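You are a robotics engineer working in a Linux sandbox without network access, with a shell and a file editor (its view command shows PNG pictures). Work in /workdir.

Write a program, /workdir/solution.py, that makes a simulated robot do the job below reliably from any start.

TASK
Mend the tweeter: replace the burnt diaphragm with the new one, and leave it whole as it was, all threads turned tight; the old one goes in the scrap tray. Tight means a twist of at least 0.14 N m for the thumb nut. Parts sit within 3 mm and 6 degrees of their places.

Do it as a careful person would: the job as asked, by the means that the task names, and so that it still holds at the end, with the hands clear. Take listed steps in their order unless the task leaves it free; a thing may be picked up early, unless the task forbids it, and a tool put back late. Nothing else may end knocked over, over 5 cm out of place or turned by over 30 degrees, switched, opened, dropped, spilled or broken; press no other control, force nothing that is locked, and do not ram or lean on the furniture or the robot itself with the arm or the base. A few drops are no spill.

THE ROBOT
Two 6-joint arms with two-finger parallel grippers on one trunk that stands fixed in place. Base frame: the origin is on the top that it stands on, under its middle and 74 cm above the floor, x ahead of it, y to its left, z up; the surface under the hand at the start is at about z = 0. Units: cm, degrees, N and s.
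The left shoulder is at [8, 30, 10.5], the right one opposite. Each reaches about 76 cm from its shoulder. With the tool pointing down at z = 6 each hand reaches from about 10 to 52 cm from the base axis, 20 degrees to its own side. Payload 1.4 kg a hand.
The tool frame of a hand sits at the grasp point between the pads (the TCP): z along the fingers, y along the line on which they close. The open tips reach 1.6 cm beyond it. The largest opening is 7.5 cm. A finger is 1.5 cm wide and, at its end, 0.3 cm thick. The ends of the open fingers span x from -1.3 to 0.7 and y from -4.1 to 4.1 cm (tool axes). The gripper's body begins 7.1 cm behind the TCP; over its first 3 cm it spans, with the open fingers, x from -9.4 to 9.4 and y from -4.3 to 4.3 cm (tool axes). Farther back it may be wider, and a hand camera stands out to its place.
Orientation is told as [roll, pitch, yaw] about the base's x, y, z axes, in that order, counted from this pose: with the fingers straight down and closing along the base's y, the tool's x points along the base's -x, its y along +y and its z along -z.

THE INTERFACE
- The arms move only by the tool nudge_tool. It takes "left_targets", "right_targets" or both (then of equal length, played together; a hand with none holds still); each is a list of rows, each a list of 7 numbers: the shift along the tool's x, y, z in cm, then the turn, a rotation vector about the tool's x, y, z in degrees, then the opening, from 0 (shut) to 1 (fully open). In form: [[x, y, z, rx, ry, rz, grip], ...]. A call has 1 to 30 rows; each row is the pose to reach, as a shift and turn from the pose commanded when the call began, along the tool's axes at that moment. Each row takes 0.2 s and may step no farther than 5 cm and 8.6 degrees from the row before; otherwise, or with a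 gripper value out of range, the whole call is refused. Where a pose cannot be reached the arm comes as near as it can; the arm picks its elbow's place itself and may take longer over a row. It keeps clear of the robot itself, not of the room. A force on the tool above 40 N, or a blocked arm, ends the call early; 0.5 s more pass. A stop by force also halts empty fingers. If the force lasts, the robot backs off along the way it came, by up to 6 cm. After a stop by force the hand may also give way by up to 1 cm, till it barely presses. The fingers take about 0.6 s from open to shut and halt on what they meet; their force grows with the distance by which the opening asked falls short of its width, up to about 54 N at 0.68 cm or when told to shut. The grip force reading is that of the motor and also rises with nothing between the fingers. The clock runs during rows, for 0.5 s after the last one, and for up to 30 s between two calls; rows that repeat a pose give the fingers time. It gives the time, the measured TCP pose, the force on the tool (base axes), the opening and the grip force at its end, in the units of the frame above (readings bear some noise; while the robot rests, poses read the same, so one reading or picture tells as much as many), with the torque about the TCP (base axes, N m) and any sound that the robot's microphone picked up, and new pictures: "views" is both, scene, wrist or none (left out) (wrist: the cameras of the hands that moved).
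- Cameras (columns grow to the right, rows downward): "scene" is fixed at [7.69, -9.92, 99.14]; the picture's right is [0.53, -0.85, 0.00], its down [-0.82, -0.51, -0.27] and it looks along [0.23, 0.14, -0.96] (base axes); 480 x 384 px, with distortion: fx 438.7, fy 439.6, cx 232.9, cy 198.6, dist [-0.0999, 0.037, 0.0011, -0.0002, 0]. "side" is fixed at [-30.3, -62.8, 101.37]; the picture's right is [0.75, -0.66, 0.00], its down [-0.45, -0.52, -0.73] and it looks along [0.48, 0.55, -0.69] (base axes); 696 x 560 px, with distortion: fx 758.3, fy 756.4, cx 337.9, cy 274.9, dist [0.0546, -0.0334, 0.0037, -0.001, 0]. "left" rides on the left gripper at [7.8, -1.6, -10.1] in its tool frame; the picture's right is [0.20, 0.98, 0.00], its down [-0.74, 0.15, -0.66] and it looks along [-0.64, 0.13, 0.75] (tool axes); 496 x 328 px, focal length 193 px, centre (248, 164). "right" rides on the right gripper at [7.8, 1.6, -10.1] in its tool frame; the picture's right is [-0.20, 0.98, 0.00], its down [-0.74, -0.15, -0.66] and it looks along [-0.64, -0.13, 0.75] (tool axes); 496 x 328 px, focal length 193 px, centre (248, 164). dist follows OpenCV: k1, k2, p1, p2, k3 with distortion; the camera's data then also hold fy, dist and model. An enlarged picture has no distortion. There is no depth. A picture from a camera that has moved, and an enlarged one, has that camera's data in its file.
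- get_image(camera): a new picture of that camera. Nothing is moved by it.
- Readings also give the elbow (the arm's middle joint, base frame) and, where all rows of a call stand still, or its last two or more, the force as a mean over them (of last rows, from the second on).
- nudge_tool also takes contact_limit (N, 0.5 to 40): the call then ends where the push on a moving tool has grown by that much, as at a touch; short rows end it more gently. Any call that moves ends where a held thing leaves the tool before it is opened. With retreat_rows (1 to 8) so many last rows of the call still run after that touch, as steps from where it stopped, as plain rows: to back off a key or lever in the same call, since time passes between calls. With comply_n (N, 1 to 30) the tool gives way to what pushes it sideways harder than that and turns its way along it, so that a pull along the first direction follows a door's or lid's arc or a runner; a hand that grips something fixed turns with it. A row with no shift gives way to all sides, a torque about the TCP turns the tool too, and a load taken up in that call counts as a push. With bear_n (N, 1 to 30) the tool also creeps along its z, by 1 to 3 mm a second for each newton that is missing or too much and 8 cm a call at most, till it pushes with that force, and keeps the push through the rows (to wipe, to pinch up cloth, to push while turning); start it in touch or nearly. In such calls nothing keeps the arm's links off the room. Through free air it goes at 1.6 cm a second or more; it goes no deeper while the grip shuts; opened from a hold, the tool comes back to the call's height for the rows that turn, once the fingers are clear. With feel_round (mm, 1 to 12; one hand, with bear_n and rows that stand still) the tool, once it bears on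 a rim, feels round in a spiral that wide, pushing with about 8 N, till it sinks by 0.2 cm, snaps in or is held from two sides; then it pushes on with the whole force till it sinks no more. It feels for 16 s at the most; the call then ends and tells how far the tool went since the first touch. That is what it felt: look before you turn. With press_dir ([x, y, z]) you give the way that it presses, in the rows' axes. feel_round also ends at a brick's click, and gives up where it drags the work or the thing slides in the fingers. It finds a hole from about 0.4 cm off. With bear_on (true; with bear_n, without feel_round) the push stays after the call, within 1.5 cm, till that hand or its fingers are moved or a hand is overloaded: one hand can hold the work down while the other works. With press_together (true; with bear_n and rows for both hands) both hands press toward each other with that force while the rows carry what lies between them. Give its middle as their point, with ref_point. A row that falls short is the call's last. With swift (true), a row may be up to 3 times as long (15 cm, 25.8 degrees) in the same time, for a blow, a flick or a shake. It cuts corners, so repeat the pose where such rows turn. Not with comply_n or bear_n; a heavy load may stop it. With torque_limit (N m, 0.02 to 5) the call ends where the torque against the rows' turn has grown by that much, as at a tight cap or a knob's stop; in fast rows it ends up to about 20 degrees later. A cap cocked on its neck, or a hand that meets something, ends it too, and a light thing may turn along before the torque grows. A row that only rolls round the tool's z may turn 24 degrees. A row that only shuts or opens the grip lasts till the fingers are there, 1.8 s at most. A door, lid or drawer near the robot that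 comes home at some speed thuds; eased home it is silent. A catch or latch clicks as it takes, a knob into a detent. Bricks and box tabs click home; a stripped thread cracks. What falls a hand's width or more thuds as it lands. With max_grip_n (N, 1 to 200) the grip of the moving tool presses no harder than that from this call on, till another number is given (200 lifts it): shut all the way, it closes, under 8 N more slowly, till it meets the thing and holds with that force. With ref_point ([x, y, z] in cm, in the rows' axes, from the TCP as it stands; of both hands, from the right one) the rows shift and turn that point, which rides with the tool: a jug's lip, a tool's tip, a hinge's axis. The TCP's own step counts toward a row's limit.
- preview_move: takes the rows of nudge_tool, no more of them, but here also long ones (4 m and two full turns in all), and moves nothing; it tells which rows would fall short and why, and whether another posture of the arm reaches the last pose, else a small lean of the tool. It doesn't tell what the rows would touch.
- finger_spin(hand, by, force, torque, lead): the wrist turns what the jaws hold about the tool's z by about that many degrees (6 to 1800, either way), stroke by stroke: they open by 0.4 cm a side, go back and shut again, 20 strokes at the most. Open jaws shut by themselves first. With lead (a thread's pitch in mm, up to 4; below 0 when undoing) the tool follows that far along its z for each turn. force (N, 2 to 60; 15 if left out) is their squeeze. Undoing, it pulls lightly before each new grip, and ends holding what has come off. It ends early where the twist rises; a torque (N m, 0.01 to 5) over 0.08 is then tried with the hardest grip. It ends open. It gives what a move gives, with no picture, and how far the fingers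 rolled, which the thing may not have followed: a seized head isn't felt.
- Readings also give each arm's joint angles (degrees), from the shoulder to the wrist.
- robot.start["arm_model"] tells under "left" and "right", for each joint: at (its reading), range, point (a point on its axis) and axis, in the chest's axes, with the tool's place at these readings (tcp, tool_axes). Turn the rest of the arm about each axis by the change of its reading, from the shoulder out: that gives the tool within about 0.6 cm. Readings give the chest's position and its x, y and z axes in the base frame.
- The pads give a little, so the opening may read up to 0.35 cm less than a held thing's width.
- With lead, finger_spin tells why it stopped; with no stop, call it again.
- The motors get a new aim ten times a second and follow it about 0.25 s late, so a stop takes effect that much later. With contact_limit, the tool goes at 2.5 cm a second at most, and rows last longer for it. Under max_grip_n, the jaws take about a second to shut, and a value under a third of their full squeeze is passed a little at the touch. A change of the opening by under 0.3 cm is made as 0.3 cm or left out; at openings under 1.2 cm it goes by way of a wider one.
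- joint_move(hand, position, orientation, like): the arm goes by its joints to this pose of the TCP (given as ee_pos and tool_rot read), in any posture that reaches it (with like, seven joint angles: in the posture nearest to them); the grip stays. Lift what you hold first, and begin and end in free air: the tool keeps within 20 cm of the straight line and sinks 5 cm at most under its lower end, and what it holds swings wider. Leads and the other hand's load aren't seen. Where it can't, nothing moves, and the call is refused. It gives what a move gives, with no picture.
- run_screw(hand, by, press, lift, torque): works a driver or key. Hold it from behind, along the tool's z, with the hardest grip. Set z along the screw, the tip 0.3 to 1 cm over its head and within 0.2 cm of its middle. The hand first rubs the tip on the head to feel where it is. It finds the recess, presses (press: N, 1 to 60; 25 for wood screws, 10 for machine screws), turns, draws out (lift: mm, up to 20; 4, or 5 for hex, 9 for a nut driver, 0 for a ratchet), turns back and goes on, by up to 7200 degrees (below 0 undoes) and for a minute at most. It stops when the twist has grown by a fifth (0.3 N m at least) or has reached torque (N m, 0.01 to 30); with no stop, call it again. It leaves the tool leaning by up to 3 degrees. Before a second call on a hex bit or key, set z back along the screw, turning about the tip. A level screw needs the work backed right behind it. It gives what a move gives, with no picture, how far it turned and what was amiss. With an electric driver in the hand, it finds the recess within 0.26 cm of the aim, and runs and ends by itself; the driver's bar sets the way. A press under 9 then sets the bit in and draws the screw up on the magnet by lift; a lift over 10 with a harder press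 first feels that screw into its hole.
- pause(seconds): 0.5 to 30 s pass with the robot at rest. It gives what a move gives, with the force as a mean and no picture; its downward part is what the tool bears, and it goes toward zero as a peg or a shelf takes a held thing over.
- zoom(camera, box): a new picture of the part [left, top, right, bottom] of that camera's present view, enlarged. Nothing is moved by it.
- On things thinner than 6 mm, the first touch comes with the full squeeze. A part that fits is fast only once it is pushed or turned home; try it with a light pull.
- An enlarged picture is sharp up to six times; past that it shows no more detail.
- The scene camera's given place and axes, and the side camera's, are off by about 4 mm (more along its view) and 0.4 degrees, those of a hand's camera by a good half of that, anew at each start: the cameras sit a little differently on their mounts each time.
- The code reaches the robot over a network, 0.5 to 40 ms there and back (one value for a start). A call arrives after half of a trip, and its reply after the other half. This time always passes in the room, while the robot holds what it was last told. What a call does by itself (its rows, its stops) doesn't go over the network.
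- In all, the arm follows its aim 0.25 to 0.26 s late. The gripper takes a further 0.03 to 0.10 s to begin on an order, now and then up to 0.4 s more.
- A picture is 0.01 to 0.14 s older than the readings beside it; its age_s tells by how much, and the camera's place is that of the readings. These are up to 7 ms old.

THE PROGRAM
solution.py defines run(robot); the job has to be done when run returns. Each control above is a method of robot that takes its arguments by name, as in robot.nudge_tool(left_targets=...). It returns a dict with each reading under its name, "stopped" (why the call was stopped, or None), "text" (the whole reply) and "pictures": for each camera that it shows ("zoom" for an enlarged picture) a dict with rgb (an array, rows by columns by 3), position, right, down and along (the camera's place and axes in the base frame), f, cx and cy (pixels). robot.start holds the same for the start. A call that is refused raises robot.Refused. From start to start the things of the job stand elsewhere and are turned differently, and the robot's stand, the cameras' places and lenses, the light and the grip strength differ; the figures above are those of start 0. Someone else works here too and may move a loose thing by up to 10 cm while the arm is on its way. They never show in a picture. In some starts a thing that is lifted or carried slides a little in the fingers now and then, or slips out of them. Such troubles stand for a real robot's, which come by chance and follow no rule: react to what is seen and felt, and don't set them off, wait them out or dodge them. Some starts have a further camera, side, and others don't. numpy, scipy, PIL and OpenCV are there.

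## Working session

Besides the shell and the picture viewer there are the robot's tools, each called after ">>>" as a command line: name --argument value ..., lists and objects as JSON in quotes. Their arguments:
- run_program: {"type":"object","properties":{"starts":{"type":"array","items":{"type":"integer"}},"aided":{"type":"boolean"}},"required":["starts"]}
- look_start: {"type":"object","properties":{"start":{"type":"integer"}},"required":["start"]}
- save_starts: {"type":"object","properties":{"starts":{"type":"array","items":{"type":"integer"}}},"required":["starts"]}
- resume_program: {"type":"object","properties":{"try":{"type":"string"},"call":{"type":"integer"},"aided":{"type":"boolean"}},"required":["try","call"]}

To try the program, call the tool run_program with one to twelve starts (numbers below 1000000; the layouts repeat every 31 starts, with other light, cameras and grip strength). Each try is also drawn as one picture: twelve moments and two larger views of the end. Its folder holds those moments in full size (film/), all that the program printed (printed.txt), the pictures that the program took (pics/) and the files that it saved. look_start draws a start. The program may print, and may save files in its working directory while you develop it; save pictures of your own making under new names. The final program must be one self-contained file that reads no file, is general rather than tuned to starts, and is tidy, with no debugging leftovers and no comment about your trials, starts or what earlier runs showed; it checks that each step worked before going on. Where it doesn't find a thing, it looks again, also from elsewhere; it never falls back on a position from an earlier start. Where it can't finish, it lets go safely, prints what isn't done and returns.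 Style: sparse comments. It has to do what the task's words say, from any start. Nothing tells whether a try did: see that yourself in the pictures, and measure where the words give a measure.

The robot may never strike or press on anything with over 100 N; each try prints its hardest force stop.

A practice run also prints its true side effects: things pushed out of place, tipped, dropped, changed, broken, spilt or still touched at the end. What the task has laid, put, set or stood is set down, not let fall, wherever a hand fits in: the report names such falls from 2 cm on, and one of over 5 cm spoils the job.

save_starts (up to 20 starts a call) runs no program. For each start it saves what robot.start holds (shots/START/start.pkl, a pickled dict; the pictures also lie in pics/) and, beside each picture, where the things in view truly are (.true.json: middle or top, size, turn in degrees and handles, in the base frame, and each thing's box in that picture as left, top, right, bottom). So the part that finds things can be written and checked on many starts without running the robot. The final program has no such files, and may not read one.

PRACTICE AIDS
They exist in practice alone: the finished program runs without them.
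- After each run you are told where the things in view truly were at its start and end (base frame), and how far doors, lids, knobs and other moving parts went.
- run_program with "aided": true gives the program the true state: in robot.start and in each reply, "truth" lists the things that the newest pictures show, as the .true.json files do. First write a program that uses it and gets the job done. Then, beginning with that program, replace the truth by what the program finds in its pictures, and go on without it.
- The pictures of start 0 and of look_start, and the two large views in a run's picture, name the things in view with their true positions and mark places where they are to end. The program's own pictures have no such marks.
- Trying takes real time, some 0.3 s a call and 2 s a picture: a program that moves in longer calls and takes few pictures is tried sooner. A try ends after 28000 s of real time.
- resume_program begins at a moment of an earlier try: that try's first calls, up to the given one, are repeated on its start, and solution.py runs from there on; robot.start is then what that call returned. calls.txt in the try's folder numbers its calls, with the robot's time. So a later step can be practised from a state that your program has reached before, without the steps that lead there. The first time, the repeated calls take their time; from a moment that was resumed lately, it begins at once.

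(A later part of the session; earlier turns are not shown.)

>>> run_program --starts '[475,495,500,503,512,515,524,532]' --aided true

```text
start 475: the program ran to its end; ended at 1345 s after 976 calls; force stops 0; side effects: none; picture: runs/063_start475/film.png
truly, at the start (base frame, cm): new diaphragm middle [33.4, 5.6, 2.1], turned -32.0 degrees; back cover middle [37.0, -7.5, 8.5], turned -90.0 degrees; thumb nut middle [33.9, -11.5, 9.6], turned -90.0 degrees; thumb nut middle [40.8, -7.5, 9.6], turned -90.0 degrees; thumb nut middle [33.9, -3.5, 9.6], turned -90.0 degrees; scrap tray top [37.1, -20.9, 1.5], turned 4.0 degrees; scrap tray middle [37.1, -20.9, 2.4], turned 4.0 degrees; tweeter magnet middle [36.2, -7.5, 5.6], turned -90.0 degrees; brown job board middle [35.7, -7.5, 1.0], turned -90.0 degrees; tweeter leaflet middle [61.4, -6.8, 13.3], turned -90.0 degrees
truly, at the end (base frame, cm): back cover middle [36.9, -7.6, 8.5], turned -92.0 degrees; thumb nut middle [33.7, -11.4, 9.6], turned -90.0 degrees; thumb nut middle [40.7, -7.7, 9.6], turned -125.0 degrees; thumb nut middle [34.0, -3.5, 9.6], turned -146.0 degrees; burnt diaphragm middle [37.1, -20.9, 2.5], turned -20.0 degrees; scrap tray top [37.1, -20.9, 1.5], turned 4.0 degrees; scrap tray middle [37.1, -20.9, 2.4], turned 4.0 degrees; valve carton middle [21.2, -100.8, 1.2], turned -10.0 degrees
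TWIST [([36.1, -7.5], -91.0)] | 0.28(0.02) +13 | 0.30(0.01) +15 | 0.31(0.01) +22
The tweeter is mended.

start 495: the program ran to its end; ended at 1346 s after 988 calls; force stops 0; side effects: none; picture: runs/063_start495/film.png
truly, at the start (base frame, cm): new diaphragm middle [27.1, 20.5, 2.1], turned -51.0 degrees; back cover middle [37.0, 7.5, 8.5], turned -90.0 degrees; thumb nut middle [33.9, 3.5, 9.6], turned -90.0 degrees; thumb nut middle [40.8, 7.5, 9.6], turned -90.0 degrees; thumb nut middle [33.9, 11.5, 9.6], turned -90.0 degrees; scrap tray top [40.2, -14.0, 1.5], turned -93.0 degrees; scrap tray middle [40.2, -14.0, 2.4], turned -93.0 degrees; tweeter magnet middle [36.2, 7.5, 5.6], turned -90.0 degrees; brown job board middle [35.7, 7.5, 1.0], turned -90.0 degrees; tweeter leaflet middle [61.8, 7.0, 13.3], turned -92.0 degrees
truly, at the end (base frame, cm): back cover middle [37.0, 7.5, 8.5], turned -92.0 degrees; thumb nut middle [33.7, 3.6, 9.6], turned -165.0 degrees; thumb nut middle [40.8, 7.4, 9.6], turned -171.0 degrees; thumb nut middle [34.0, 11.6, 9.6], turned -112.0 degrees; burnt diaphragm middle [41.2, -14.2, 2.5], turned -67.0 degrees; scrap tray top [40.2, -14.0, 1.5], turned -93.0 degrees; valve carton middle [21.2, -85.8, 1.2], turned -10.0 degrees; brown mailer left inner wall middle [9.7, -95.7, 0.2], turned to -0.0 degrees (shut 90.0, open 0.0)
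truly, parts that move: brown mailer left inner wall turns from 90 (shut) to 0 (open) degrees: -0 at the start, -0 to -0 on the way, -0 at the end
TWIST [([36.2, 7.5], -91.0)] | 0.31(0.05) +17 | 0.31(0.04) +16 | 0.29(0.02) +13
The tweeter is mended.

start 500: the program ran to its end; ended at 1348 s after 979 calls; force stops 0; side effects: none; picture: runs/063_start500/film.png
truly, at the start (base frame, cm): new diaphragm middle [34.2, 13.9, 2.1], turned -29.0 degrees; back cover middle [37.0, -7.5, 8.5], turned -90.0 degrees; thumb nut middle [33.9, -11.5, 9.6], turned -90.0 degrees; thumb nut middle [40.8, -7.5, 9.6], turned -90.0 degrees; thumb nut middle [33.9, -3.5, 9.6], turned -90.0 degrees; scrap tray top [40.2, -29.0, 1.5], turned -93.0 degrees; scrap tray middle [40.2, -29.0, 2.4], turned -93.0 degrees; tweeter magnet middle [36.2, -7.5, 5.6], turned -90.0 degrees; brown job board middle [35.7, -7.5, 1.0], turned -90.0 degrees; tweeter leaflet middle [62.1, -6.6, 13.3], turned -88.0 degrees
truly, at the end (base frame, cm): back cover middle [37.0, -7.6, 8.5], turned -92.0 degrees; thumb nut middle [33.7, -11.4, 9.6], turned -173.0 degrees; thumb nut middle [40.8, -7.7, 9.6], turned -140.0 degrees; thumb nut middle [34.0, -3.5, 9.6], turned -139.0 degrees; burnt diaphragm middle [40.6, -28.9, 2.5], turned -87.0 degrees; scrap tray top [40.2, -29.0, 1.5], turned -93.0 degrees; scrap tray middle [40.2, -29.0, 2.4], turned -93.0 degrees
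TWIST [([36.2, -7.5], -91.0)] | 0.30(0.02) +18 | 0.26(0.05) +10 | 0.29(0.04) +18
The tweeter is mended.

start 503: the program ran to its end; ended at 1369 s after 998 calls; force stops 0; side effects: none; picture: runs/063_start503/film.png
truly, at the start (base frame, cm): new diaphragm middle [38.8, 14.9, 2.1], turned 95.0 degrees; back cover middle [32.0, 2.5, 8.5], turned -90.0 degrees; thumb nut middle [28.9, -1.5, 9.6], turned -90.0 degrees; thumb nut middle [35.8, 2.5, 9.6], turned -90.0 degrees; thumb nut middle [28.9, 6.5, 9.6], turned -90.0 degrees; scrap tray top [35.2, -19.0, 1.5], turned -93.0 degrees; scrap tray middle [35.2, -19.0, 2.4], turned -93.0 degrees; tweeter leaflet middle [56.7, 5.7, 13.3], turned -90.0 degrees; tweeter magnet middle [31.2, 2.5, 5.6], turned -90.0 degrees; brown job board middle [30.7, 2.5, 1.0], turned -90.0 degrees
truly, at the end (base frame, cm): back cover middle [32.0, 2.5, 8.5], turned -92.0 degrees; thumb nut middle [28.7, -1.4, 9.6], turned 158.0 degrees; thumb nut middle [35.8, 2.3, 9.6], turned 23.0 degrees; thumb nut middle [29.1, 6.6, 9.6], turned 113.0 degrees; burnt diaphragm middle [35.8, -19.2, 2.5], turned -90.0 degrees; scrap tray top [35.2, -19.0, 1.5], turned -93.0 degrees; valve carton middle [16.2, -90.8, 1.2], turned -10.0 degrees; scrap tray middle [35.2, -19.0, 2.4], turned -93.0 degrees
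TWIST [([31.2, 2.5], -91.0)] | 0.32(0.02) +20 | 0.26(0.06) +15 | 0.32(0.03) +21
The tweeter is mended.

start 512: the program ran to its end; ended at 1345 s after 995 calls; force stops 0; side effects: none; picture: runs/063_start512/film.png
truly, at the start (base frame, cm): new diaphragm middle [39.8, 14.2, 2.2], turned 14.0 degrees; back cover middle [32.0, -7.5, 8.5], turned -90.0 degrees; thumb nut middle [28.9, -11.5, 9.6], turned -90.0 degrees; thumb nut middle [35.8, -7.5, 9.6], turned -90.0 degrees; thumb nut middle [28.9, -3.5, 9.6], turned -90.0 degrees; scrap tray top [35.2, -29.0, 1.5], turned -93.0 degrees; scrap tray middle [35.2, -29.0, 2.4], turned -93.0 degrees; tweeter magnet middle [31.2, -7.5, 5.6], turned -90.0 degrees; tweeter leaflet middle [56.5, -9.0, 13.3], turned -90.0 degrees; brown job board middle [30.7, -7.5, 1.0], turned -90.0 degrees
truly, at the end (base frame, cm): new diaphragm middle [31.2, -7.5, 7.1], turned -96.0 degrees; back cover middle [32.0, -7.5, 8.5], turned -92.0 degrees; thumb nut middle [28.8, -11.4, 9.6], turned -167.0 degrees; thumb nut middle [35.8, -7.7, 9.6], turned 123.0 degrees; thumb nut middle [29.1, -3.4, 9.6], turned -156.0 degrees; burnt diaphragm middle [35.5, -29.2, 2.5], turned -86.0 degrees; scrap tray top [35.2, -29.0, 1.5], turned -93.0 degrees; scrap tray middle [35.2, -29.0, 2.4], turned -93.0 degrees
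the new diaphragm does not go home
TWIST [([31.2, -7.5], -91.0)] | 0.30(0.03) +15 | 0.28(0.03) +16 | 0.31(0.03) +14
The tweeter is mended.

start 515: the program ran to its end; ended at 1338 s after 974 calls; force stops 0; side effects: none; picture: runs/063_start515/film.png
truly, at the start (base frame, cm): new diaphragm middle [43.0, 38.2, 2.1], turned 134.0 degrees; back cover middle [37.0, 12.5, 8.5], turned -90.0 degrees; thumb nut middle [33.9, 8.5, 9.6], turned -90.0 degrees; thumb nut middle [40.8, 12.5, 9.6], turned -90.0 degrees; thumb nut middle [33.9, 16.5, 9.6], turned -90.0 degrees; scrap tray top [40.2, -9.0, 1.5], turned -93.0 degrees; tweeter magnet middle [36.2, 12.5, 5.6], turned -90.0 degrees; brown job board middle [35.7, 12.5, 1.0], turned -90.0 degrees; scrap tray middle [40.2, -9.0, 2.4], turned -93.0 degrees; tweeter leaflet middle [61.4, 13.0, 13.3], turned -89.0 degrees
truly, at the end (base frame, cm): back cover middle [37.1, 12.5, 8.5], turned -92.0 degrees; thumb nut middle [33.8, 8.6, 9.6], turned -169.0 degrees; thumb nut middle [40.8, 12.3, 9.6], turned 164.0 degrees; thumb nut middle [34.1, 16.5, 9.6], turned -167.0 degrees; burnt diaphragm middle [41.0, -9.7, 2.5], turned -127.0 degrees; scrap tray top [40.2, -9.0, 1.5], turned -93.0 degrees; valve carton middle [21.2, -80.8, 1.2], turned -10.0 degrees; brown mailer left inner wall middle [9.7, -90.7, 0.2], turned to -0.0 degrees (shut 90.0, open 0.0); brown mailer left wall top middle [9.7, -93.8, 0.2], turned to -0.0 degrees (shut 90.0, open 0.0)
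truly, parts that move: brown mailer left inner wall turns from 90 (shut) to 0 (open) degrees: -0 at the start, -0 to -0 on the way, -0 at the end; brown mailer left wall top turns from 90 (shut) to 0 (open) degrees: -0 at the start, -0 to -0 on the way, -0 at the end
the thumb nut 1 slipped out of the fingers
the new diaphragm slipped out of the fingers
TWIST [([36.2, 12.5], -91.0)] | 0.30(0.02) +23 | 0.27(0.07) +9 | 0.33(0.01) +18
The tweeter is mended.

start 524: the program ran to its end; ended at 1251 s after 911 calls; force stops 0; side effects: none; picture: runs/063_start524/film.png
truly, at the start (base frame, cm): new diaphragm middle [32.3, 11.1, 2.1], turned 95.0 degrees; back cover middle [32.0, -2.5, 8.5], turned -90.0 degrees; thumb nut middle [28.9, -6.5, 9.6], turned -90.0 degrees; thumb nut middle [35.8, -2.5, 9.6], turned -90.0 degrees; thumb nut middle [28.9, 1.5, 9.6], turned -90.0 degrees; scrap tray top [35.2, -24.0, 1.5], turned -93.0 degrees; scrap tray middle [35.2, -24.0, 2.4], turned -93.0 degrees; tweeter magnet middle [31.2, -2.5, 5.6], turned -90.0 degrees; brown job board middle [30.7, -2.5, 1.0], turned -90.0 degrees; tweeter leaflet middle [56.7, -2.6, 13.3], turned -92.0 degrees
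truly, at the end (base frame, cm): new diaphragm middle [31.2, -2.6, 7.1], turned 60.0 degrees; back cover middle [32.1, -2.6, 8.5], turned -92.0 degrees; thumb nut middle [28.8, -6.4, 9.6], turned 175.0 degrees; thumb nut middle [35.8, -2.7, 9.6], turned 137.0 degrees; thumb nut middle [29.1, 1.5, 9.6], turned 132.0 degrees; burnt diaphragm middle [35.5, -24.2, 2.5], turned -83.0 degrees; scrap tray top [35.2, -24.0, 1.5], turned -93.0 degrees; scrap tray middle [35.2, -24.0, 2.4], turned -93.0 degrees; valve carton middle [16.2, -95.8, 1.2], turned -10.0 degrees
TWIST [([31.2, -2.5], -91.0)] | 0.25(0.03) +11 | 0.28(0.07) +14 | 0.27(0.05) +15
The tweeter is mended.

start 532: the program ran to its end; ended at 1352 s after 997 calls; force stops 0; side effects: none; picture: runs/063_start532/film.png
truly, at the start (base frame, cm): new diaphragm middle [25.9, 20.0, 2.1], turned -116.0 degrees; back cover middle [32.0, 2.5, 8.5], turned -90.0 degrees; thumb nut middle [28.9, -1.5, 9.6], turned -90.0 degrees; thumb nut middle [35.8, 2.5, 9.6], turned -90.0 degrees; thumb nut middle [28.9, 6.5, 9.6], turned -90.0 degrees; scrap tray top [35.2, -19.0, 1.5], turned -93.0 degrees; scrap tray middle [35.2, -19.0, 2.4], turned -93.0 degrees; tweeter magnet middle [31.2, 2.5, 5.6], turned -90.0 degrees; brown job board middle [30.7, 2.5, 1.0], turned -90.0 degrees; tweeter leaflet middle [56.0, 2.5, 13.3], turned -90.0 degrees
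truly, at the end (base frame, cm): back cover middle [32.1, 2.5, 8.5], turned -93.0 degrees; thumb nut middle [28.7, -1.4, 9.6], turned -169.0 degrees; thumb nut middle [35.8, 2.3, 9.6], turned -83.0 degrees; thumb nut middle [29.1, 6.6, 9.6], turned -35.0 degrees; burnt diaphragm middle [35.6, -19.0, 2.5], turned -77.0 degrees; scrap tray top [35.2, -19.0, 1.5], turned -93.0 degrees; valve carton middle [16.2, -90.8, 1.2], turned -10.0 degrees; scrap tray middle [35.2, -19.0, 2.4], turned -93.0 degrees
TWIST [([31.2, 2.5], -92.0)] | 0.27(0.09) +14 | 0.34(0.02) +16 | 0.34(0.01) +18
The tweeter is mended.
```

```bash
cd /workdir && for k in 475 532; do grep -E "R twist|R screw.*False (True|False)" runs/063_start$k/log.txt | awk '{ if($4=="twist") printf "%d ", $9*100; else printf "[%s] ", $9 }'; echo; grep "R twist" runs/063_start$k/log.txt | awk '{print $8}' | uniq | tr '\n' ' '; echo;  grep "R twist" runs/063_start$k/log.txt | awk '{print int($11)}' | sort -n | sed -n '1p;$p' | tr '\n' ' '; echo; done; n=$(grep -n "does not go home" runs/063_start512/log.txt | head -1 | cut -d: -f1); sed -n "$((n-32)),$((n+3))p" runs/063_start512/log.txt | cut -c1-200
```

```text
15 19 23 23 18 7 [True] 13 16 18 21 20 24 13 [True] 17 17 23 26 26 21 15 [True] 28 [True] 19 31 [True] 28 [True] 
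-0.01 0.00 0.01 -0.02 -0.00 0.01 
58 59 
13 16 21 23 28 [True] 15 16 21 17 14 5 -1 13 22 30 [True] 19 19 22 25 28 [True] -4 7 23 34 [True] 31 [True] 9 24 33 [True] 
0.02 0.03 0.00 0.03 0.00 0.02 
55 56 
[252 461s] R above new diaphragm [-0.03  0.04  0.25  0.27 -0.1   0.17]
[253 462s]     . nudge_ r 5>[0.44 0.02 0.67 0.   0.   0.   0.  ]  p [30.68 -7.52  9.27] [ -2.2 -33.8  59.9] F [-0.8, -2.5, 10.8] Tz 0.01 gap 5.72 16.60 q 32.00 -16.50  
[254 462s] R sight right 0.82 [ 0.    0.02  0.09  0.03 -0.05  0.04] s064_tw
[255 462s] R inhand new diaphragm 0.91 [ 0.01 -0.03  0.02 -2.27  0.87  0.  ] s065_held
[255 462s] R enter new diaphragm [ 0.03  0.08 -0.   -1.83  0.5   0.16] [-0.8 -2.5 10.8]
[256 463s]     . nudge_ r 1>[-0.56 -0.03 -0.83  0.    0.    0.    0.  ]  p [30.66 -7.53  9.84] [ -2.  -33.5  59.8] F [-0.8, -1.3, -1.7] Tz 0.00 gap 5.70 16.10 q 33.80 -16.60  
[257 464s]     . nudge_ r 1>[ 0.07 -0.02 -0.11 -0.13 -2.17  0.45  0.  ] {'contact_limit': 18} p [30.55 -7.69  9.9 ] [ -1.6 -35.4  59.3] F [2.1, 2.2, 0.6] Tz -0.04 gap 5.70 15.70 q 31.70 -16.30  
[258 464s] R sight right 0.77 [-0.11  0.11 -0.09  0.    0.08 -0.06] s066_tw
[259 464s] R inhand new diaphragm 0.88 [-0.02  0.02  0.03  0.06  0.08  0.03] s067_held
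[260 465s]     . nudge_ r 1>[ 0.09 -0.22  0.17  0.12 -0.48 -0.21  0.  ] {'contact_limit': 18} p [30.78 -7.76  9.62] [ -2.  -36.1  59.3] F [1.4, 2.1, 0.4] Tz -0.02 gap 5.70 16.00 q 30.00 -16.40  
[261 466s]     . nudge_ r 1>[-0.05  0.03 -0.08 -0.22  0.33 -0.26  0.  ] {'contact_limit': 18} p [30.74 -7.74  9.67] [ -1.9 -35.9  59.6] F [-0.2, 0.6, -0.7] Tz -0.02 gap 5.70 15.90 q 30.40 -16.70  
[262 466s] R sight right 0.75 [ 0.07 -0.08  0.01 -0.01  0.    0.06] s068_tw
[263 466s] R inhand new diaphragm 0.91 [-0.   -0.01  0.   -0.05 -0.02  0.05] s069_held
[264 467s]     . nudge_ r 1>[0.04 0.06 0.08 0.03 0.   0.09 0.  ] {'contact_limit': 18} p [30.74 -7.74  9.67] [ -1.9 -35.9  59.6] F [0.4, 0.1, -1.2] Tz 0.04 gap 5.70 15.50 q 30.40 -16.70  
[265 467s]     . nudge_ r 1>[0.02 0.09 0.1  0.09 0.08 0.11 0.  ] {'contact_limit': 18} p [30.69 -7.58  9.61] [ -1.9 -35.8  59.7] F [-1.2, -0.9, -1.0] Tz 0.02 gap 5.70 15.60 q 30.40 -16.50  
[266 468s]     . nudge_ r 1>[ 0.08 -0.04 -0.01  0.14 -0.01  0.2   0.  ] {'contact_limit': 18} p [30.7  -7.62  9.61] [ -1.9 -35.9  59.7] F [0.1, 0.7, -0.5] Tz -0.01 gap 5.70 15.50 q 30.40 -16.60  
[267 469s]     . nudge_ r 1>[ 0.05 -0.01  0.01  0.14  0.08  0.2   0.  ] {'contact_limit': 18} p [30.72 -7.61  9.57] [ -1.9 -35.7  59.2] F [-1.7, -1.6, -1.7] Tz 0.03 gap 5.70 16.10 q 30.40 -16.20  
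[268 470s]     . nudge_ r 1>[ 0.05  0.   -0.04 -0.17 -0.12 -0.19  0.  ] {'contact_limit': 18} p [30.71 -7.68  9.62] [ -1.9 -35.8  59.2] F [1.7, 0.3, -0.6] Tz 0.00 gap 5.70 15.70 q 30.40 -16.20  
[269 471s]     . nudge_ r 1>[ 0.02  0.03  0.04 -0.17 -0.02 -0.19  0.  ] {'contact_limit': 18} p [30.66 -7.67  9.58] [ -1.9 -35.7  59.6] F [0.0, 0.0, -0.4] Tz 0.02 gap 5.70 15.70 q 30.50 -16.50  
[269 471s] R above new diaphragm [-0.03 -0.01  0.26 -0.11  0.05  0.15]
[270 472s]     . nudge_ r 5>[0.47 0.02 0.65 0.   0.   0.   0.  ]  p [30.54 -7.73  8.95] [ -1.8 -35.8  59.5] F [0.6, -0.7, 7.1] Tz 0.07 gap 5.70 16.10 q 28.90 -16.40  
[271 472s] R sight right 0.81 [ 0.04 -0.02  0.02 -0.07 -0.04 -0.04] s070_tw
[272 472s] R inhand new diaphragm 0.73 [ 0.03  0.03 -0.01  0.25 -0.13  0.  ] s071_held
[272 472s] R enter new diaphragm [-0.08 -0.06 -0.33  0.1  -0.05  0.04] [ 0.6 -0.7  7.1]
[273 475s]     . nudge_ r 6>[0. 0. 0. 0. 0. 0. 0.] {'bear_n': 4, 'press_dir': [0.5523868506772226, 0.028352541067521445, 0.8331055759109491]} p [30.56 -7.75  8.96] [ -1.8 -36.   59.4] F [0.1, -0.2, 4.
[274 475s] R sight right 0.79 [-0.01  0.01  0.01  0.03  0.    0.08] s072_tw
[275 475s] R inhand new diaphragm 0.74 [-0.   -0.    0.   -0.01 -0.    0.  ] s073_held
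[275 475s] R seated new diaphragm [-0.08 -0.07  0.26  0.23 -0.04  0.07]
[276 476s]     . nudge_ r 6>[0. 0. 0. 0. 0. 0. 0.] {'bear_n': 8, 'press_dir': [0.5540965927829694, 0.02692099784783953, 0.8320169624119335]} p [30.54 -7.73  8.88] [ -1.4 -36.1  59.4] F [-0.3, -3.1, 12
[277 476s] R sight right 0.76 [ 0.06 -0.04  0.09  0.03 -0.01 -0.22] s074_tw
[278 476s] R inhand new diaphragm 0.69 [-0.   -0.01  0.   -0.06 -0.02  0.  ] s075_held
[278 476s] R seated new diaphragm [-0.09 -0.08  0.25  0.42  0.09  0.01]
[278 476s] R TROUBLE the new diaphragm does not go home
[279 478s]     . nudge_ r 3>[-0.94 -0.03 -1.29  0.    0.    0.    0.  ]  p [30.55 -7.73  9.84] [ -1.4 -35.9  59.4] F [0.4, -0.2, -1.6] Tz 0.02 gap 5.70 15.90 q 31.00 -16.50  
[280 479s]     . pause r  {'seconds': 0.5} p [30.55 -7.73  9.84] [ -1.5 -35.9  59.4] F [-0.3, -0.8, -1.3] Tz 0.01 gap 5.70 16.80 q 31.00 -16.50  left_mean force: [-0.23, 0.15, -0.32] | right_mean forc
[280 479s] R checkpoint s 280
```

```bash
cd /workdir && ./final.sh && cp solution.py sol_064.py && rm -rf src_v9 && cp -r src src_v9 && grep -n -E "[^.]log\(|snap\(|DEV|truth|open\(" solution.py; grep -n "#" solution.py | grep -v -- "-----"
```

```text
1923 lines
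unused top []
unused methods []
unused attrs set()
descend unused {None} undefined set()
take unused {None} undefined set()
143:# A shape is a list of upright cylinders: x, y, radius, bottom, top, material.
1653:SNUG, FIRM, TIGHT = 0.15, 0.21, 0.26  # N m
```

>>> run_program --starts '[600,602,605,607,610,613,616,619,621,623,627,630]'

```text
start 600: the program ran to its end; ended at 1130 s after 747 calls; force stops 0; side effects: none; picture: runs/064_start600/film.png
truly, at the start (base frame, cm): new diaphragm middle [30.3, 9.5, 2.1], turned 13.0 degrees; back cover middle [32.0, -2.5, 8.5], turned -90.0 degrees; thumb nut middle [28.9, -6.5, 9.6], turned -90.0 degrees; thumb nut middle [35.8, -2.5, 9.6], turned -90.0 degrees; thumb nut middle [28.9, 1.5, 9.6], turned -90.0 degrees; scrap tray top [35.2, -24.0, 1.5], turned -93.0 degrees; scrap tray middle [35.2, -24.0, 2.4], turned -93.0 degrees; tweeter magnet middle [31.2, -2.5, 5.6], turned -90.0 degrees; tweeter leaflet middle [57.4, -4.9, 13.3], turned -90.0 degrees; brown job board middle [30.7, -2.5, 1.0], turned -90.0 degrees
truly, at the end (base frame, cm): new diaphragm middle [31.2, -2.6, 7.1], turned -104.0 degrees; back cover middle [32.0, -2.6, 8.5], turned -92.0 degrees; thumb nut middle [28.8, -6.5, 9.6], turned 180.0 degrees; thumb nut middle [35.8, -2.6, 9.6], turned -173.0 degrees; thumb nut middle [29.0, 1.5, 9.6], turned -126.0 degrees; burnt diaphragm middle [35.4, -23.9, 2.5], turned -81.0 degrees; scrap tray top [35.2, -24.0, 1.5], turned -93.0 degrees; scrap tray middle [35.2, -24.0, 2.4], turned -93.0 degrees; valve carton middle [16.2, -95.8, 1.2], turned -10.0 degrees
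The tweeter is mended.

start 602: the program ran to its end; ended at 1091 s after 720 calls; force stops 0; side effects: none; picture: runs/064_start602/film.png
truly, at the start (base frame, cm): new diaphragm middle [40.1, 39.7, 2.1], turned 12.0 degrees; back cover middle [32.0, 12.5, 8.5], turned -90.0 degrees; thumb nut middle [28.9, 8.5, 9.6], turned -90.0 degrees; thumb nut middle [35.8, 12.5, 9.6], turned -90.0 degrees; thumb nut middle [28.9, 16.5, 9.6], turned -90.0 degrees; scrap tray top [35.2, -9.0, 1.5], turned -93.0 degrees; tweeter magnet middle [31.2, 12.5, 5.6], turned -90.0 degrees; brown job board middle [30.7, 12.5, 1.0], turned -90.0 degrees; tweeter leaflet middle [57.9, 13.1, 13.3], turned -90.0 degrees; scrap tray middle [35.2, -9.0, 2.4], turned -93.0 degrees
truly, at the end (base frame, cm): back cover middle [32.1, 12.5, 8.5], turned -91.0 degrees; thumb nut middle [28.9, 8.6, 9.6], turned 154.0 degrees; thumb nut middle [35.8, 12.4, 9.6], turned -165.0 degrees; thumb nut middle [29.0, 16.5, 9.6], turned -166.0 degrees; burnt diaphragm middle [36.6, -8.3, 2.5], turned -165.0 degrees; scrap tray top [35.2, -9.0, 1.5], turned -93.0 degrees; valve carton middle [16.2, -80.8, 1.2], turned -10.0 degrees; brown mailer left inner wall middle [4.7, -90.7, 0.2], turned to -0.0 degrees (shut 90.0, open 0.0); brown mailer left wall top middle [4.7, -93.8, 0.2], turned to -0.0 degrees (shut 90.0, open 0.0); brown mailer left lid wing middle [20.7, -99.0, 0.2], turned to 0.0 degrees (shut 90.0, open 0.0); brown mailer left back ear middle [12.6, -98.1, 0.2], turned to 0.0 degrees (shut 90.0, open 0.0)
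truly, parts that move: brown mailer left inner wall turns from 90 (shut) to 0 (open) degrees: -0 at the start, -0 to -0 on the way, -0 at the end; brown mailer left wall top turns from 90 (shut) to 0 (open) degrees: -0 at the start, -0 to -0 on the way, -0 at the end; brown mailer left lid wing turns from 90 (shut) to 0 (open) degrees: 0 at the start, 0 to 0 on the way, 0 at the end; brown mailer left back ear turns from 90 (shut) to 0 (open) degrees: 0 at the start, 0 to 0 on the way, 0 at the end
the thumb nut 1 slipped out of the fingers
the new diaphragm is not where it was
The tweeter is mended.

start 605: the program ran to its end; ended at 1064 s after 668 calls; force stops 0; side effects: none; picture: runs/064_start605/film.png
truly, at the start (base frame, cm): new diaphragm middle [39.8, 14.2, 2.2], turned 14.0 degrees; back cover middle [32.0, -7.5, 8.5], turned -90.0 degrees; thumb nut middle [28.9, -11.5, 9.6], turned -90.0 degrees; thumb nut middle [35.8, -7.5, 9.6], turned -90.0 degrees; thumb nut middle [28.9, -3.5, 9.6], turned -90.0 degrees; scrap tray top [35.2, -29.0, 1.5], turned -93.0 degrees; scrap tray middle [35.2, -29.0, 2.4], turned -93.0 degrees; tweeter magnet middle [31.2, -7.5, 5.6], turned -90.0 degrees; tweeter leaflet middle [56.5, -9.0, 13.3], turned -90.0 degrees; brown job board middle [30.7, -7.5, 1.0], turned -90.0 degrees
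truly, at the end (base frame, cm): new diaphragm middle [31.2, -7.4, 7.1], turned 25.0 degrees; back cover middle [32.0, -7.5, 8.5], turned -92.0 degrees; thumb nut middle [28.8, -11.4, 9.6], turned -175.0 degrees; thumb nut middle [35.8, -7.7, 9.6], turned -171.0 degrees; thumb nut middle [29.0, -3.5, 9.6], turned -145.0 degrees; burnt diaphragm middle [35.6, -29.1, 2.5], turned -86.0 degrees; scrap tray top [35.2, -29.0, 1.5], turned -93.0 degrees; scrap tray middle [35.2, -29.0, 2.4], turned -93.0 degrees
The tweeter is mended.

start 607: the program ran to its end; ended at 1040 s after 677 calls; force stops 0; side effects: none; picture: runs/064_start607/film.png
truly, at the start (base frame, cm): new diaphragm middle [31.5, 38.2, 2.1], turned 12.0 degrees; back cover middle [32.0, 12.5, 8.5], turned -90.0 degrees; thumb nut middle [28.9, 8.5, 9.6], turned -90.0 degrees; thumb nut middle [35.8, 12.5, 9.6], turned -90.0 degrees; thumb nut middle [28.9, 16.5, 9.6], turned -90.0 degrees; scrap tray top [35.2, -9.0, 1.5], turned -93.0 degrees; tweeter magnet middle [31.2, 12.5, 5.6], turned -90.0 degrees; brown job board middle [30.7, 12.5, 1.0], turned -90.0 degrees; scrap tray middle [35.2, -9.0, 2.4], turned -93.0 degrees; tweeter leaflet middle [56.9, 10.0, 13.3], turned -89.0 degrees
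truly, at the end (base frame, cm): back cover middle [32.0, 12.6, 8.5], turned -92.0 degrees; thumb nut middle [28.8, 8.6, 9.6], turned 153.0 degrees; thumb nut middle [35.8, 12.4, 9.6], turned -171.0 degrees; thumb nut middle [29.1, 16.6, 9.6], turned -156.0 degrees; burnt diaphragm middle [35.9, -9.0, 2.5], turned -124.0 degrees; scrap tray top [35.2, -9.0, 1.5], turned -93.0 degrees; valve carton middle [16.2, -80.8, 1.2], turned -10.0 degrees; brown mailer left inner wall middle [4.7, -90.7, 0.2], turned to -0.0 degrees (shut 90.0, open 0.0); brown mailer left wall top middle [4.7, -93.8, 0.2], turned to -0.0 degrees (shut 90.0, open 0.0)
truly, parts that move: brown mailer left inner wall turns from 90 (shut) to 0 (open) degrees: -0 at the start, -0 to -0 on the way, -0 at the end; brown mailer left lid wing turns from 90 (shut) to 0 (open) degrees: 0 at the start, 0 to 0 on the way, 0 at the end; brown mailer left wall top turns from 90 (shut) to 0 (open) degrees: -0 at the start, -0 to -0 on the way, -0 at the end
the thumb nut 2 slipped out of the fingers
The tweeter is mended.

start 610: the program ran to its end; ended at 1043 s after 697 calls; force stops 0; side effects: none; picture: runs/064_start610/film.png
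truly, at the start (base frame, cm): new diaphragm middle [33.7, 14.3, 2.1], turned 143.0 degrees; back cover middle [32.0, 2.5, 8.5], turned -90.0 degrees; thumb nut middle [28.9, -1.5, 9.6], turned -90.0 degrees; thumb nut middle [35.8, 2.5, 9.6], turned -90.0 degrees; thumb nut middle [28.9, 6.5, 9.6], turned -90.0 degrees; scrap tray top [35.2, -19.0, 1.5], turned -93.0 degrees; scrap tray middle [35.2, -19.0, 2.4], turned -93.0 degrees; tweeter magnet middle [31.2, 2.5, 5.6], turned -90.0 degrees; brown job board middle [30.7, 2.5, 1.0], turned -90.0 degrees; tweeter leaflet middle [56.5, 3.0, 13.3], turned -91.0 degrees
truly, at the end (base frame, cm): new diaphragm middle [31.2, 2.6, 7.1], turned 154.0 degrees; back cover middle [32.0, 2.5, 8.5], turned -92.0 degrees; thumb nut middle [28.8, -1.4, 9.6], turned -122.0 degrees; thumb nut middle [35.8, 2.4, 9.6], turned 178.0 degrees; thumb nut middle [29.0, 6.6, 9.6], turned 162.0 degrees; burnt diaphragm middle [35.5, -18.9, 2.5], turned -77.0 degrees; scrap tray top [35.2, -19.0, 1.5], turned -93.0 degrees; valve carton middle [16.2, -90.8, 1.2], turned -10.0 degrees; scrap tray middle [35.2, -19.0, 2.4], turned -93.0 degrees
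The tweeter is mended.

start 613: the program ran to its end; ended at 1138 s after 770 calls; force stops 0; side effects: none; picture: runs/064_start613/film.png
truly, at the start (base frame, cm): new diaphragm middle [45.7, 22.3, 2.1], turned 175.0 degrees; back cover middle [37.0, 7.5, 8.5], turned -90.0 degrees; thumb nut middle [33.9, 3.5, 9.6], turned -90.0 degrees; thumb nut middle [40.8, 7.5, 9.6], turned -90.0 degrees; thumb nut middle [33.9, 11.5, 9.6], turned -90.0 degrees; scrap tray top [40.2, -14.0, 1.5], turned -93.0 degrees; scrap tray middle [40.2, -14.0, 2.4], turned -93.0 degrees; tweeter magnet middle [36.2, 7.5, 5.6], turned -90.0 degrees; brown job board middle [35.7, 7.5, 1.0], turned -90.0 degrees; tweeter leaflet middle [61.7, 5.0, 13.3], turned -89.0 degrees
truly, at the end (base frame, cm): back cover middle [37.0, 7.5, 8.5], turned -92.0 degrees; thumb nut middle [33.8, 3.6, 9.6], turned 138.0 degrees; thumb nut middle [40.8, 7.4, 9.6], turned -110.0 degrees; thumb nut middle [34.0, 11.5, 9.6], turned 129.0 degrees; burnt diaphragm middle [41.1, -14.2, 2.5], turned -68.0 degrees; scrap tray top [40.2, -14.0, 1.5], turned -93.0 degrees; valve carton middle [21.2, -85.8, 1.2], turned -10.0 degrees; brown mailer left inner wall middle [9.7, -95.7, 0.2], turned to -0.0 degrees (shut 90.0, open 0.0)
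truly, parts that move: brown mailer left inner wall turns from 90 (shut) to 0 (open) degrees: -0 at the start, -0 to -0 on the way, -0 at the end
the thumb nut 1 is not where it was
The tweeter is mended.

start 616: the program ran to its end; ended at 1092 s after 728 calls; force stops 0; side effects: none; picture: runs/064_start616/film.png
truly, at the start (base frame, cm): new diaphragm middle [40.3, 10.4, 2.2], turned -115.0 degrees; back cover middle [32.0, -7.5, 8.5], turned -90.0 degrees; thumb nut middle [28.9, -11.5, 9.6], turned -90.0 degrees; thumb nut middle [35.8, -7.5, 9.6], turned -90.0 degrees; thumb nut middle [28.9, -3.5, 9.6], turned -90.0 degrees; scrap tray top [35.2, -29.0, 1.5], turned -93.0 degrees; scrap tray middle [35.2, -29.0, 2.4], turned -93.0 degrees; tweeter magnet middle [31.2, -7.5, 5.6], turned -90.0 degrees; brown job board middle [30.7, -7.5, 1.0], turned -90.0 degrees; tweeter leaflet middle [57.9, -7.5, 13.3], turned -90.0 degrees
truly, at the end (base frame, cm): new diaphragm middle [31.3, -7.5, 7.1], turned -111.0 degrees; back cover middle [32.1, -7.5, 8.5], turned -92.0 degrees; thumb nut middle [28.8, -11.4, 9.6], turned -173.0 degrees; thumb nut middle [35.8, -7.6, 9.6], turned 130.0 degrees; thumb nut middle [29.0, -3.4, 9.6], turned -154.0 degrees; burnt diaphragm middle [35.5, -29.0, 2.5], turned -91.0 degrees; scrap tray top [35.2, -29.0, 1.5], turned -93.0 degrees; scrap tray middle [35.2, -29.0, 2.4], turned -93.0 degrees
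the thumb nut 3 slipped out of the fingers
The tweeter is mended.

start 619: the program ran to its end; ended at 1097 s after 736 calls; force stops 0; side effects: none; picture: runs/064_start619/film.png
truly, at the start (base frame, cm): new diaphragm middle [27.1, 20.5, 2.1], turned -51.0 degrees; back cover middle [37.0, 7.5, 8.5], turned -90.0 degrees; thumb nut middle [33.9, 3.5, 9.6], turned -90.0 degrees; thumb nut middle [40.8, 7.5, 9.6], turned -90.0 degrees; thumb nut middle [33.9, 11.5, 9.6], turned -90.0 degrees; scrap tray top [40.2, -14.0, 1.5], turned -93.0 degrees; scrap tray middle [40.2, -14.0, 2.4], turned -93.0 degrees; tweeter magnet middle [36.2, 7.5, 5.6], turned -90.0 degrees; brown job board middle [35.7, 7.5, 1.0], turned -90.0 degrees; tweeter leaflet middle [61.8, 7.0, 13.3], turned -92.0 degrees
truly, at the end (base frame, cm): back cover middle [37.0, 7.5, 8.5], turned -92.0 degrees; thumb nut middle [33.8, 3.6, 9.6], turned -110.0 degrees; thumb nut middle [40.8, 7.4, 9.6], turned -161.0 degrees; thumb nut middle [34.0, 11.6, 9.6], turned -92.0 degrees; burnt diaphragm middle [41.2, -14.1, 2.5], turned -67.0 degrees; scrap tray top [40.2, -14.0, 1.5], turned -93.0 degrees; valve carton middle [21.2, -85.8, 1.2], turned -10.0 degrees; brown mailer left inner wall middle [9.7, -95.7, 0.2], turned to -0.0 degrees (shut 90.0, open 0.0)
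truly, parts that move: brown mailer left inner wall turns from 90 (shut) to 0 (open) degrees: -0 at the start, -0 to -0 on the way, -0 at the end
The tweeter is mended.

start 621: the program ran to its end; ended at 1198 s after 792 calls; force stops 0; side effects: none; picture: runs/064_start621/film.png
truly, at the start (base frame, cm): new diaphragm middle [30.5, 17.6, 2.1], turned 124.0 degrees; back cover middle [32.0, 2.5, 8.5], turned -90.0 degrees; thumb nut middle [28.9, -1.5, 9.6], turned -90.0 degrees; thumb nut middle [35.8, 2.5, 9.6], turned -90.0 degrees; thumb nut middle [28.9, 6.5, 9.6], turned -90.0 degrees; scrap tray top [35.2, -19.0, 1.5], turned -93.0 degrees; scrap tray middle [35.2, -19.0, 2.4], turned -93.0 degrees; tweeter leaflet middle [56.8, 5.6, 13.3], turned -89.0 degrees; tweeter magnet middle [31.2, 2.5, 5.6], turned -90.0 degrees; brown job board middle [30.7, 2.5, 1.0], turned -90.0 degrees
truly, at the end (base frame, cm): back cover middle [32.0, 2.5, 8.5], turned -91.0 degrees; thumb nut middle [28.8, -1.4, 9.6], turned 152.0 degrees; thumb nut middle [35.8, 2.4, 9.6], turned -90.0 degrees; thumb nut middle [29.0, 6.5, 9.6], turned -87.0 degrees; burnt diaphragm middle [35.6, -18.9, 2.5], turned -70.0 degrees; scrap tray top [35.2, -19.0, 1.5], turned -93.0 degrees; valve carton middle [16.2, -90.8, 1.2], turned -10.0 degrees; scrap tray middle [35.2, -19.0, 2.4], turned -93.0 degrees
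the thumb nut 3 slipped out of the fingers
the new diaphragm slipped out of the fingers
the thumb nut 2 is not where it was
The tweeter is mended.

start 623: the program ran to its end; ended at 1047 s after 692 calls; force stops 0; side effects: none; picture: runs/064_start623/film.png
truly, at the start (base frame, cm): new diaphragm middle [26.1, 14.7, 2.1], turned -71.0 degrees; back cover middle [32.0, 2.5, 8.5], turned -90.0 degrees; thumb nut middle [28.9, -1.5, 9.6], turned -90.0 degrees; thumb nut middle [35.8, 2.5, 9.6], turned -90.0 degrees; thumb nut middle [28.9, 6.5, 9.6], turned -90.0 degrees; scrap tray top [35.2, -19.0, 1.5], turned -93.0 degrees; scrap tray middle [35.2, -19.0, 2.4], turned -93.0 degrees; tweeter magnet middle [31.2, 2.5, 5.6], turned -90.0 degrees; brown job board middle [30.7, 2.5, 1.0], turned -90.0 degrees; tweeter leaflet middle [57.0, 1.0, 13.3], turned -91.0 degrees
truly, at the end (base frame, cm): back cover middle [32.0, 2.6, 8.5], turned -92.0 degrees; thumb nut middle [28.8, -1.4, 9.6], turned 175.0 degrees; thumb nut middle [35.8, 2.4, 9.6], turned 159.0 degrees; thumb nut middle [29.0, 6.6, 9.6], turned -178.0 degrees; burnt diaphragm middle [35.5, -19.2, 2.5], turned -86.0 degrees; scrap tray top [35.2, -19.0, 1.5], turned -93.0 degrees; valve carton middle [16.2, -90.8, 1.2], turned -10.0 degrees; scrap tray middle [35.2, -19.0, 2.4], turned -93.0 degrees
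The tweeter is mended.

start 627: the program ran to its end; ended at 1083 s after 726 calls; force stops 0; side effects: none; picture: runs/064_start627/film.png
truly, at the start (base frame, cm): new diaphragm middle [38.8, 14.9, 2.1], turned 95.0 degrees; back cover middle [32.0, 2.5, 8.5], turned -90.0 degrees; thumb nut middle [28.9, -1.5, 9.6], turned -90.0 degrees; thumb nut middle [35.8, 2.5, 9.6], turned -90.0 degrees; thumb nut middle [28.9, 6.5, 9.6], turned -90.0 degrees; scrap tray top [35.2, -19.0, 1.5], turned -93.0 degrees; scrap tray middle [35.2, -19.0, 2.4], turned -93.0 degrees; tweeter leaflet middle [56.7, 5.7, 13.3], turned -90.0 degrees; tweeter magnet middle [31.2, 2.5, 5.6], turned -90.0 degrees; brown job board middle [30.7, 2.5, 1.0], turned -90.0 degrees
truly, at the end (base frame, cm): new diaphragm middle [31.2, 2.5, 7.1], turned 87.0 degrees; back cover middle [32.0, 2.5, 8.5], turned -91.0 degrees; thumb nut middle [28.8, -1.4, 9.6], turned -122.0 degrees; thumb nut middle [35.8, 2.4, 9.6], turned -133.0 degrees; thumb nut middle [29.0, 6.5, 9.6], turned 119.0 degrees; burnt diaphragm middle [35.5, -19.0, 2.5], turned -86.0 degrees; scrap tray top [35.2, -19.0, 1.5], turned -93.0 degrees; valve carton middle [16.2, -90.8, 1.2], turned -10.0 degrees; scrap tray middle [35.2, -19.0, 2.4], turned -93.0 degrees
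The tweeter is mended.

start 630: the program ran to its end; ended at 1061 s after 695 calls; force stops 0; side effects: none; picture: runs/064_start630/film.png
truly, at the start (base frame, cm): new diaphragm middle [33.4, 5.6, 2.1], turned -32.0 degrees; back cover middle [37.0, -7.5, 8.5], turned -90.0 degrees; thumb nut middle [33.9, -11.5, 9.6], turned -90.0 degrees; thumb nut middle [40.8, -7.5, 9.6], turned -90.0 degrees; thumb nut middle [33.9, -3.5, 9.6], turned -90.0 degrees; scrap tray top [37.1, -20.9, 1.5], turned 4.0 degrees; scrap tray middle [37.1, -20.9, 2.4], turned 4.0 degrees; tweeter magnet middle [36.2, -7.5, 5.6], turned -90.0 degrees; brown job board middle [35.7, -7.5, 1.0], turned -90.0 degrees; tweeter leaflet middle [61.4, -6.8, 13.3], turned -90.0 degrees
truly, at the end (base frame, cm): back cover middle [37.0, -7.5, 8.5], turned -92.0 degrees; thumb nut middle [33.8, -11.4, 9.6], turned -98.0 degrees; thumb nut middle [40.8, -7.6, 9.6], turned -133.0 degrees; thumb nut middle [34.0, -3.5, 9.6], turned -59.0 degrees; burnt diaphragm middle [37.1, -20.7, 2.5], turned -21.0 degrees; scrap tray top [37.1, -20.9, 1.5], turned 4.0 degrees; scrap tray middle [37.1, -20.9, 2.4], turned 4.0 degrees
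The tweeter is mended.
```

```bash
cd /workdir && python3 - <<'E'
import glob,cv2,numpy as np,os
A=[];B=[];C=[]
for d in sorted(glob.glob('runs/064_start*')):
    z=sorted(glob.glob(d+'/pics/*zoom*.png'),key=lambda f:int(os.path.basename(f).split('_')[0]))
    for f in z:
        a=cv2.imread(f).astype(float)+5; b,g,r=a[...,0],a[...,1],a[...,2]
        if ((r>2.0*g)&(r>2.0*b)&(r>70)&(g<1.5*b)).mean()>0.12 and (b>1.15*r).mean()<0.01: best=f
    for L,f,h in ((A,best,150),(B,z[-2],150),(C,sorted(glob.glob(d+'/film/*'))[-1],182)):
        a=cv2.resize(cv2.imread(f),(228,h),interpolation=cv2.INTER_AREA); cv2.putText(a,d[-3:],(4,16),0,.5,(0,255,255),2); L.append(a)
cv2.imwrite('v/a.jpg',np.vstack([np.hstack(L[i:i+6]) for i in (0,6) for L in (A,B,C)]))
E
cmp solution.py runs/064_start600/solution.py && echo same; grep -il "crack" runs/064_start*/printed.txt runs/063_start*/log.txt
```

```text
same
```

View /workdir/v/a.jpg

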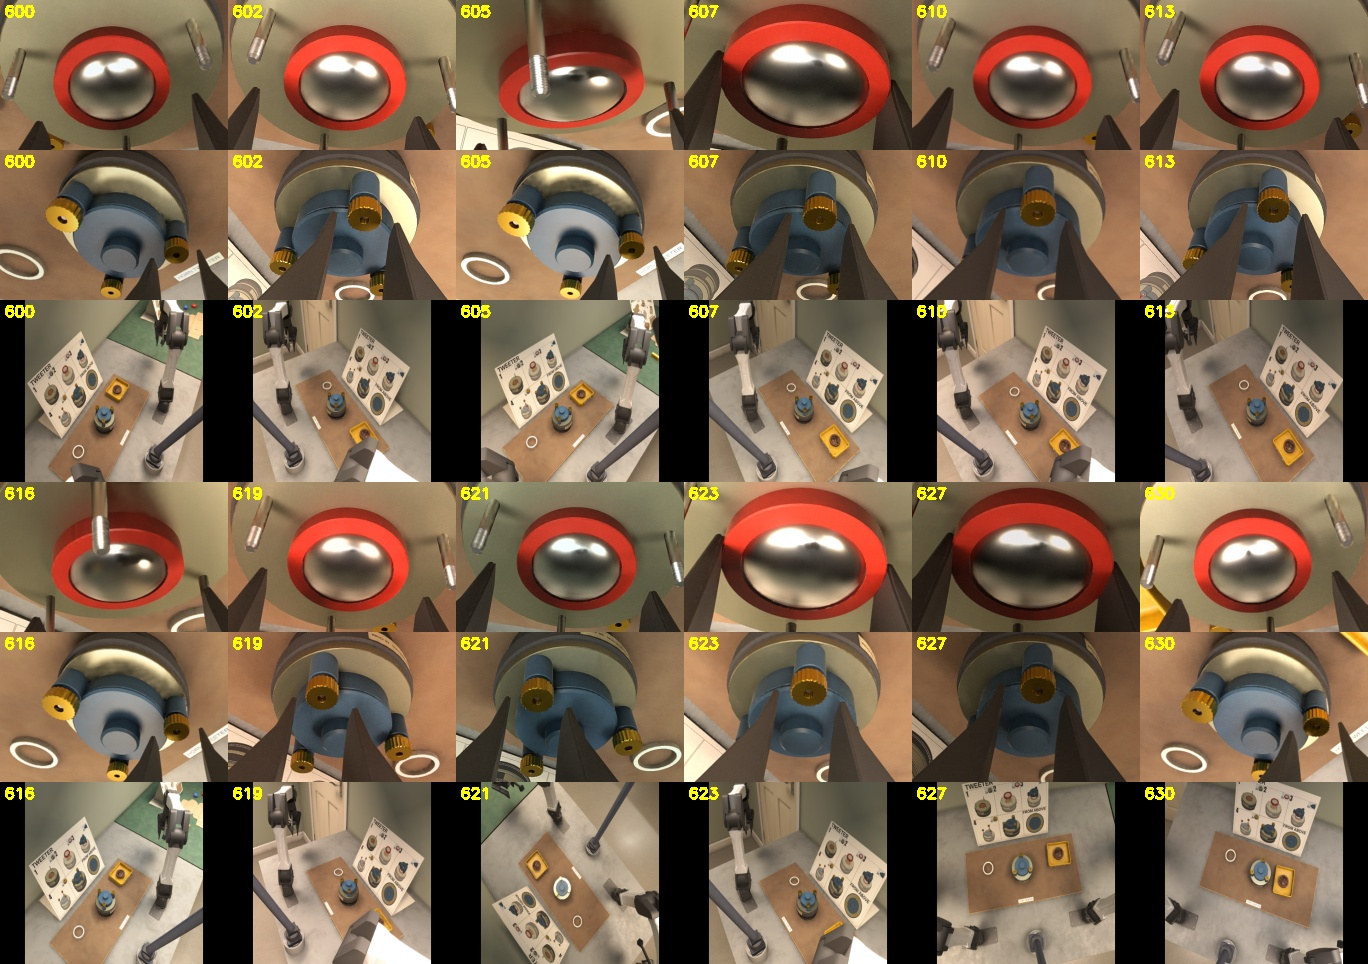

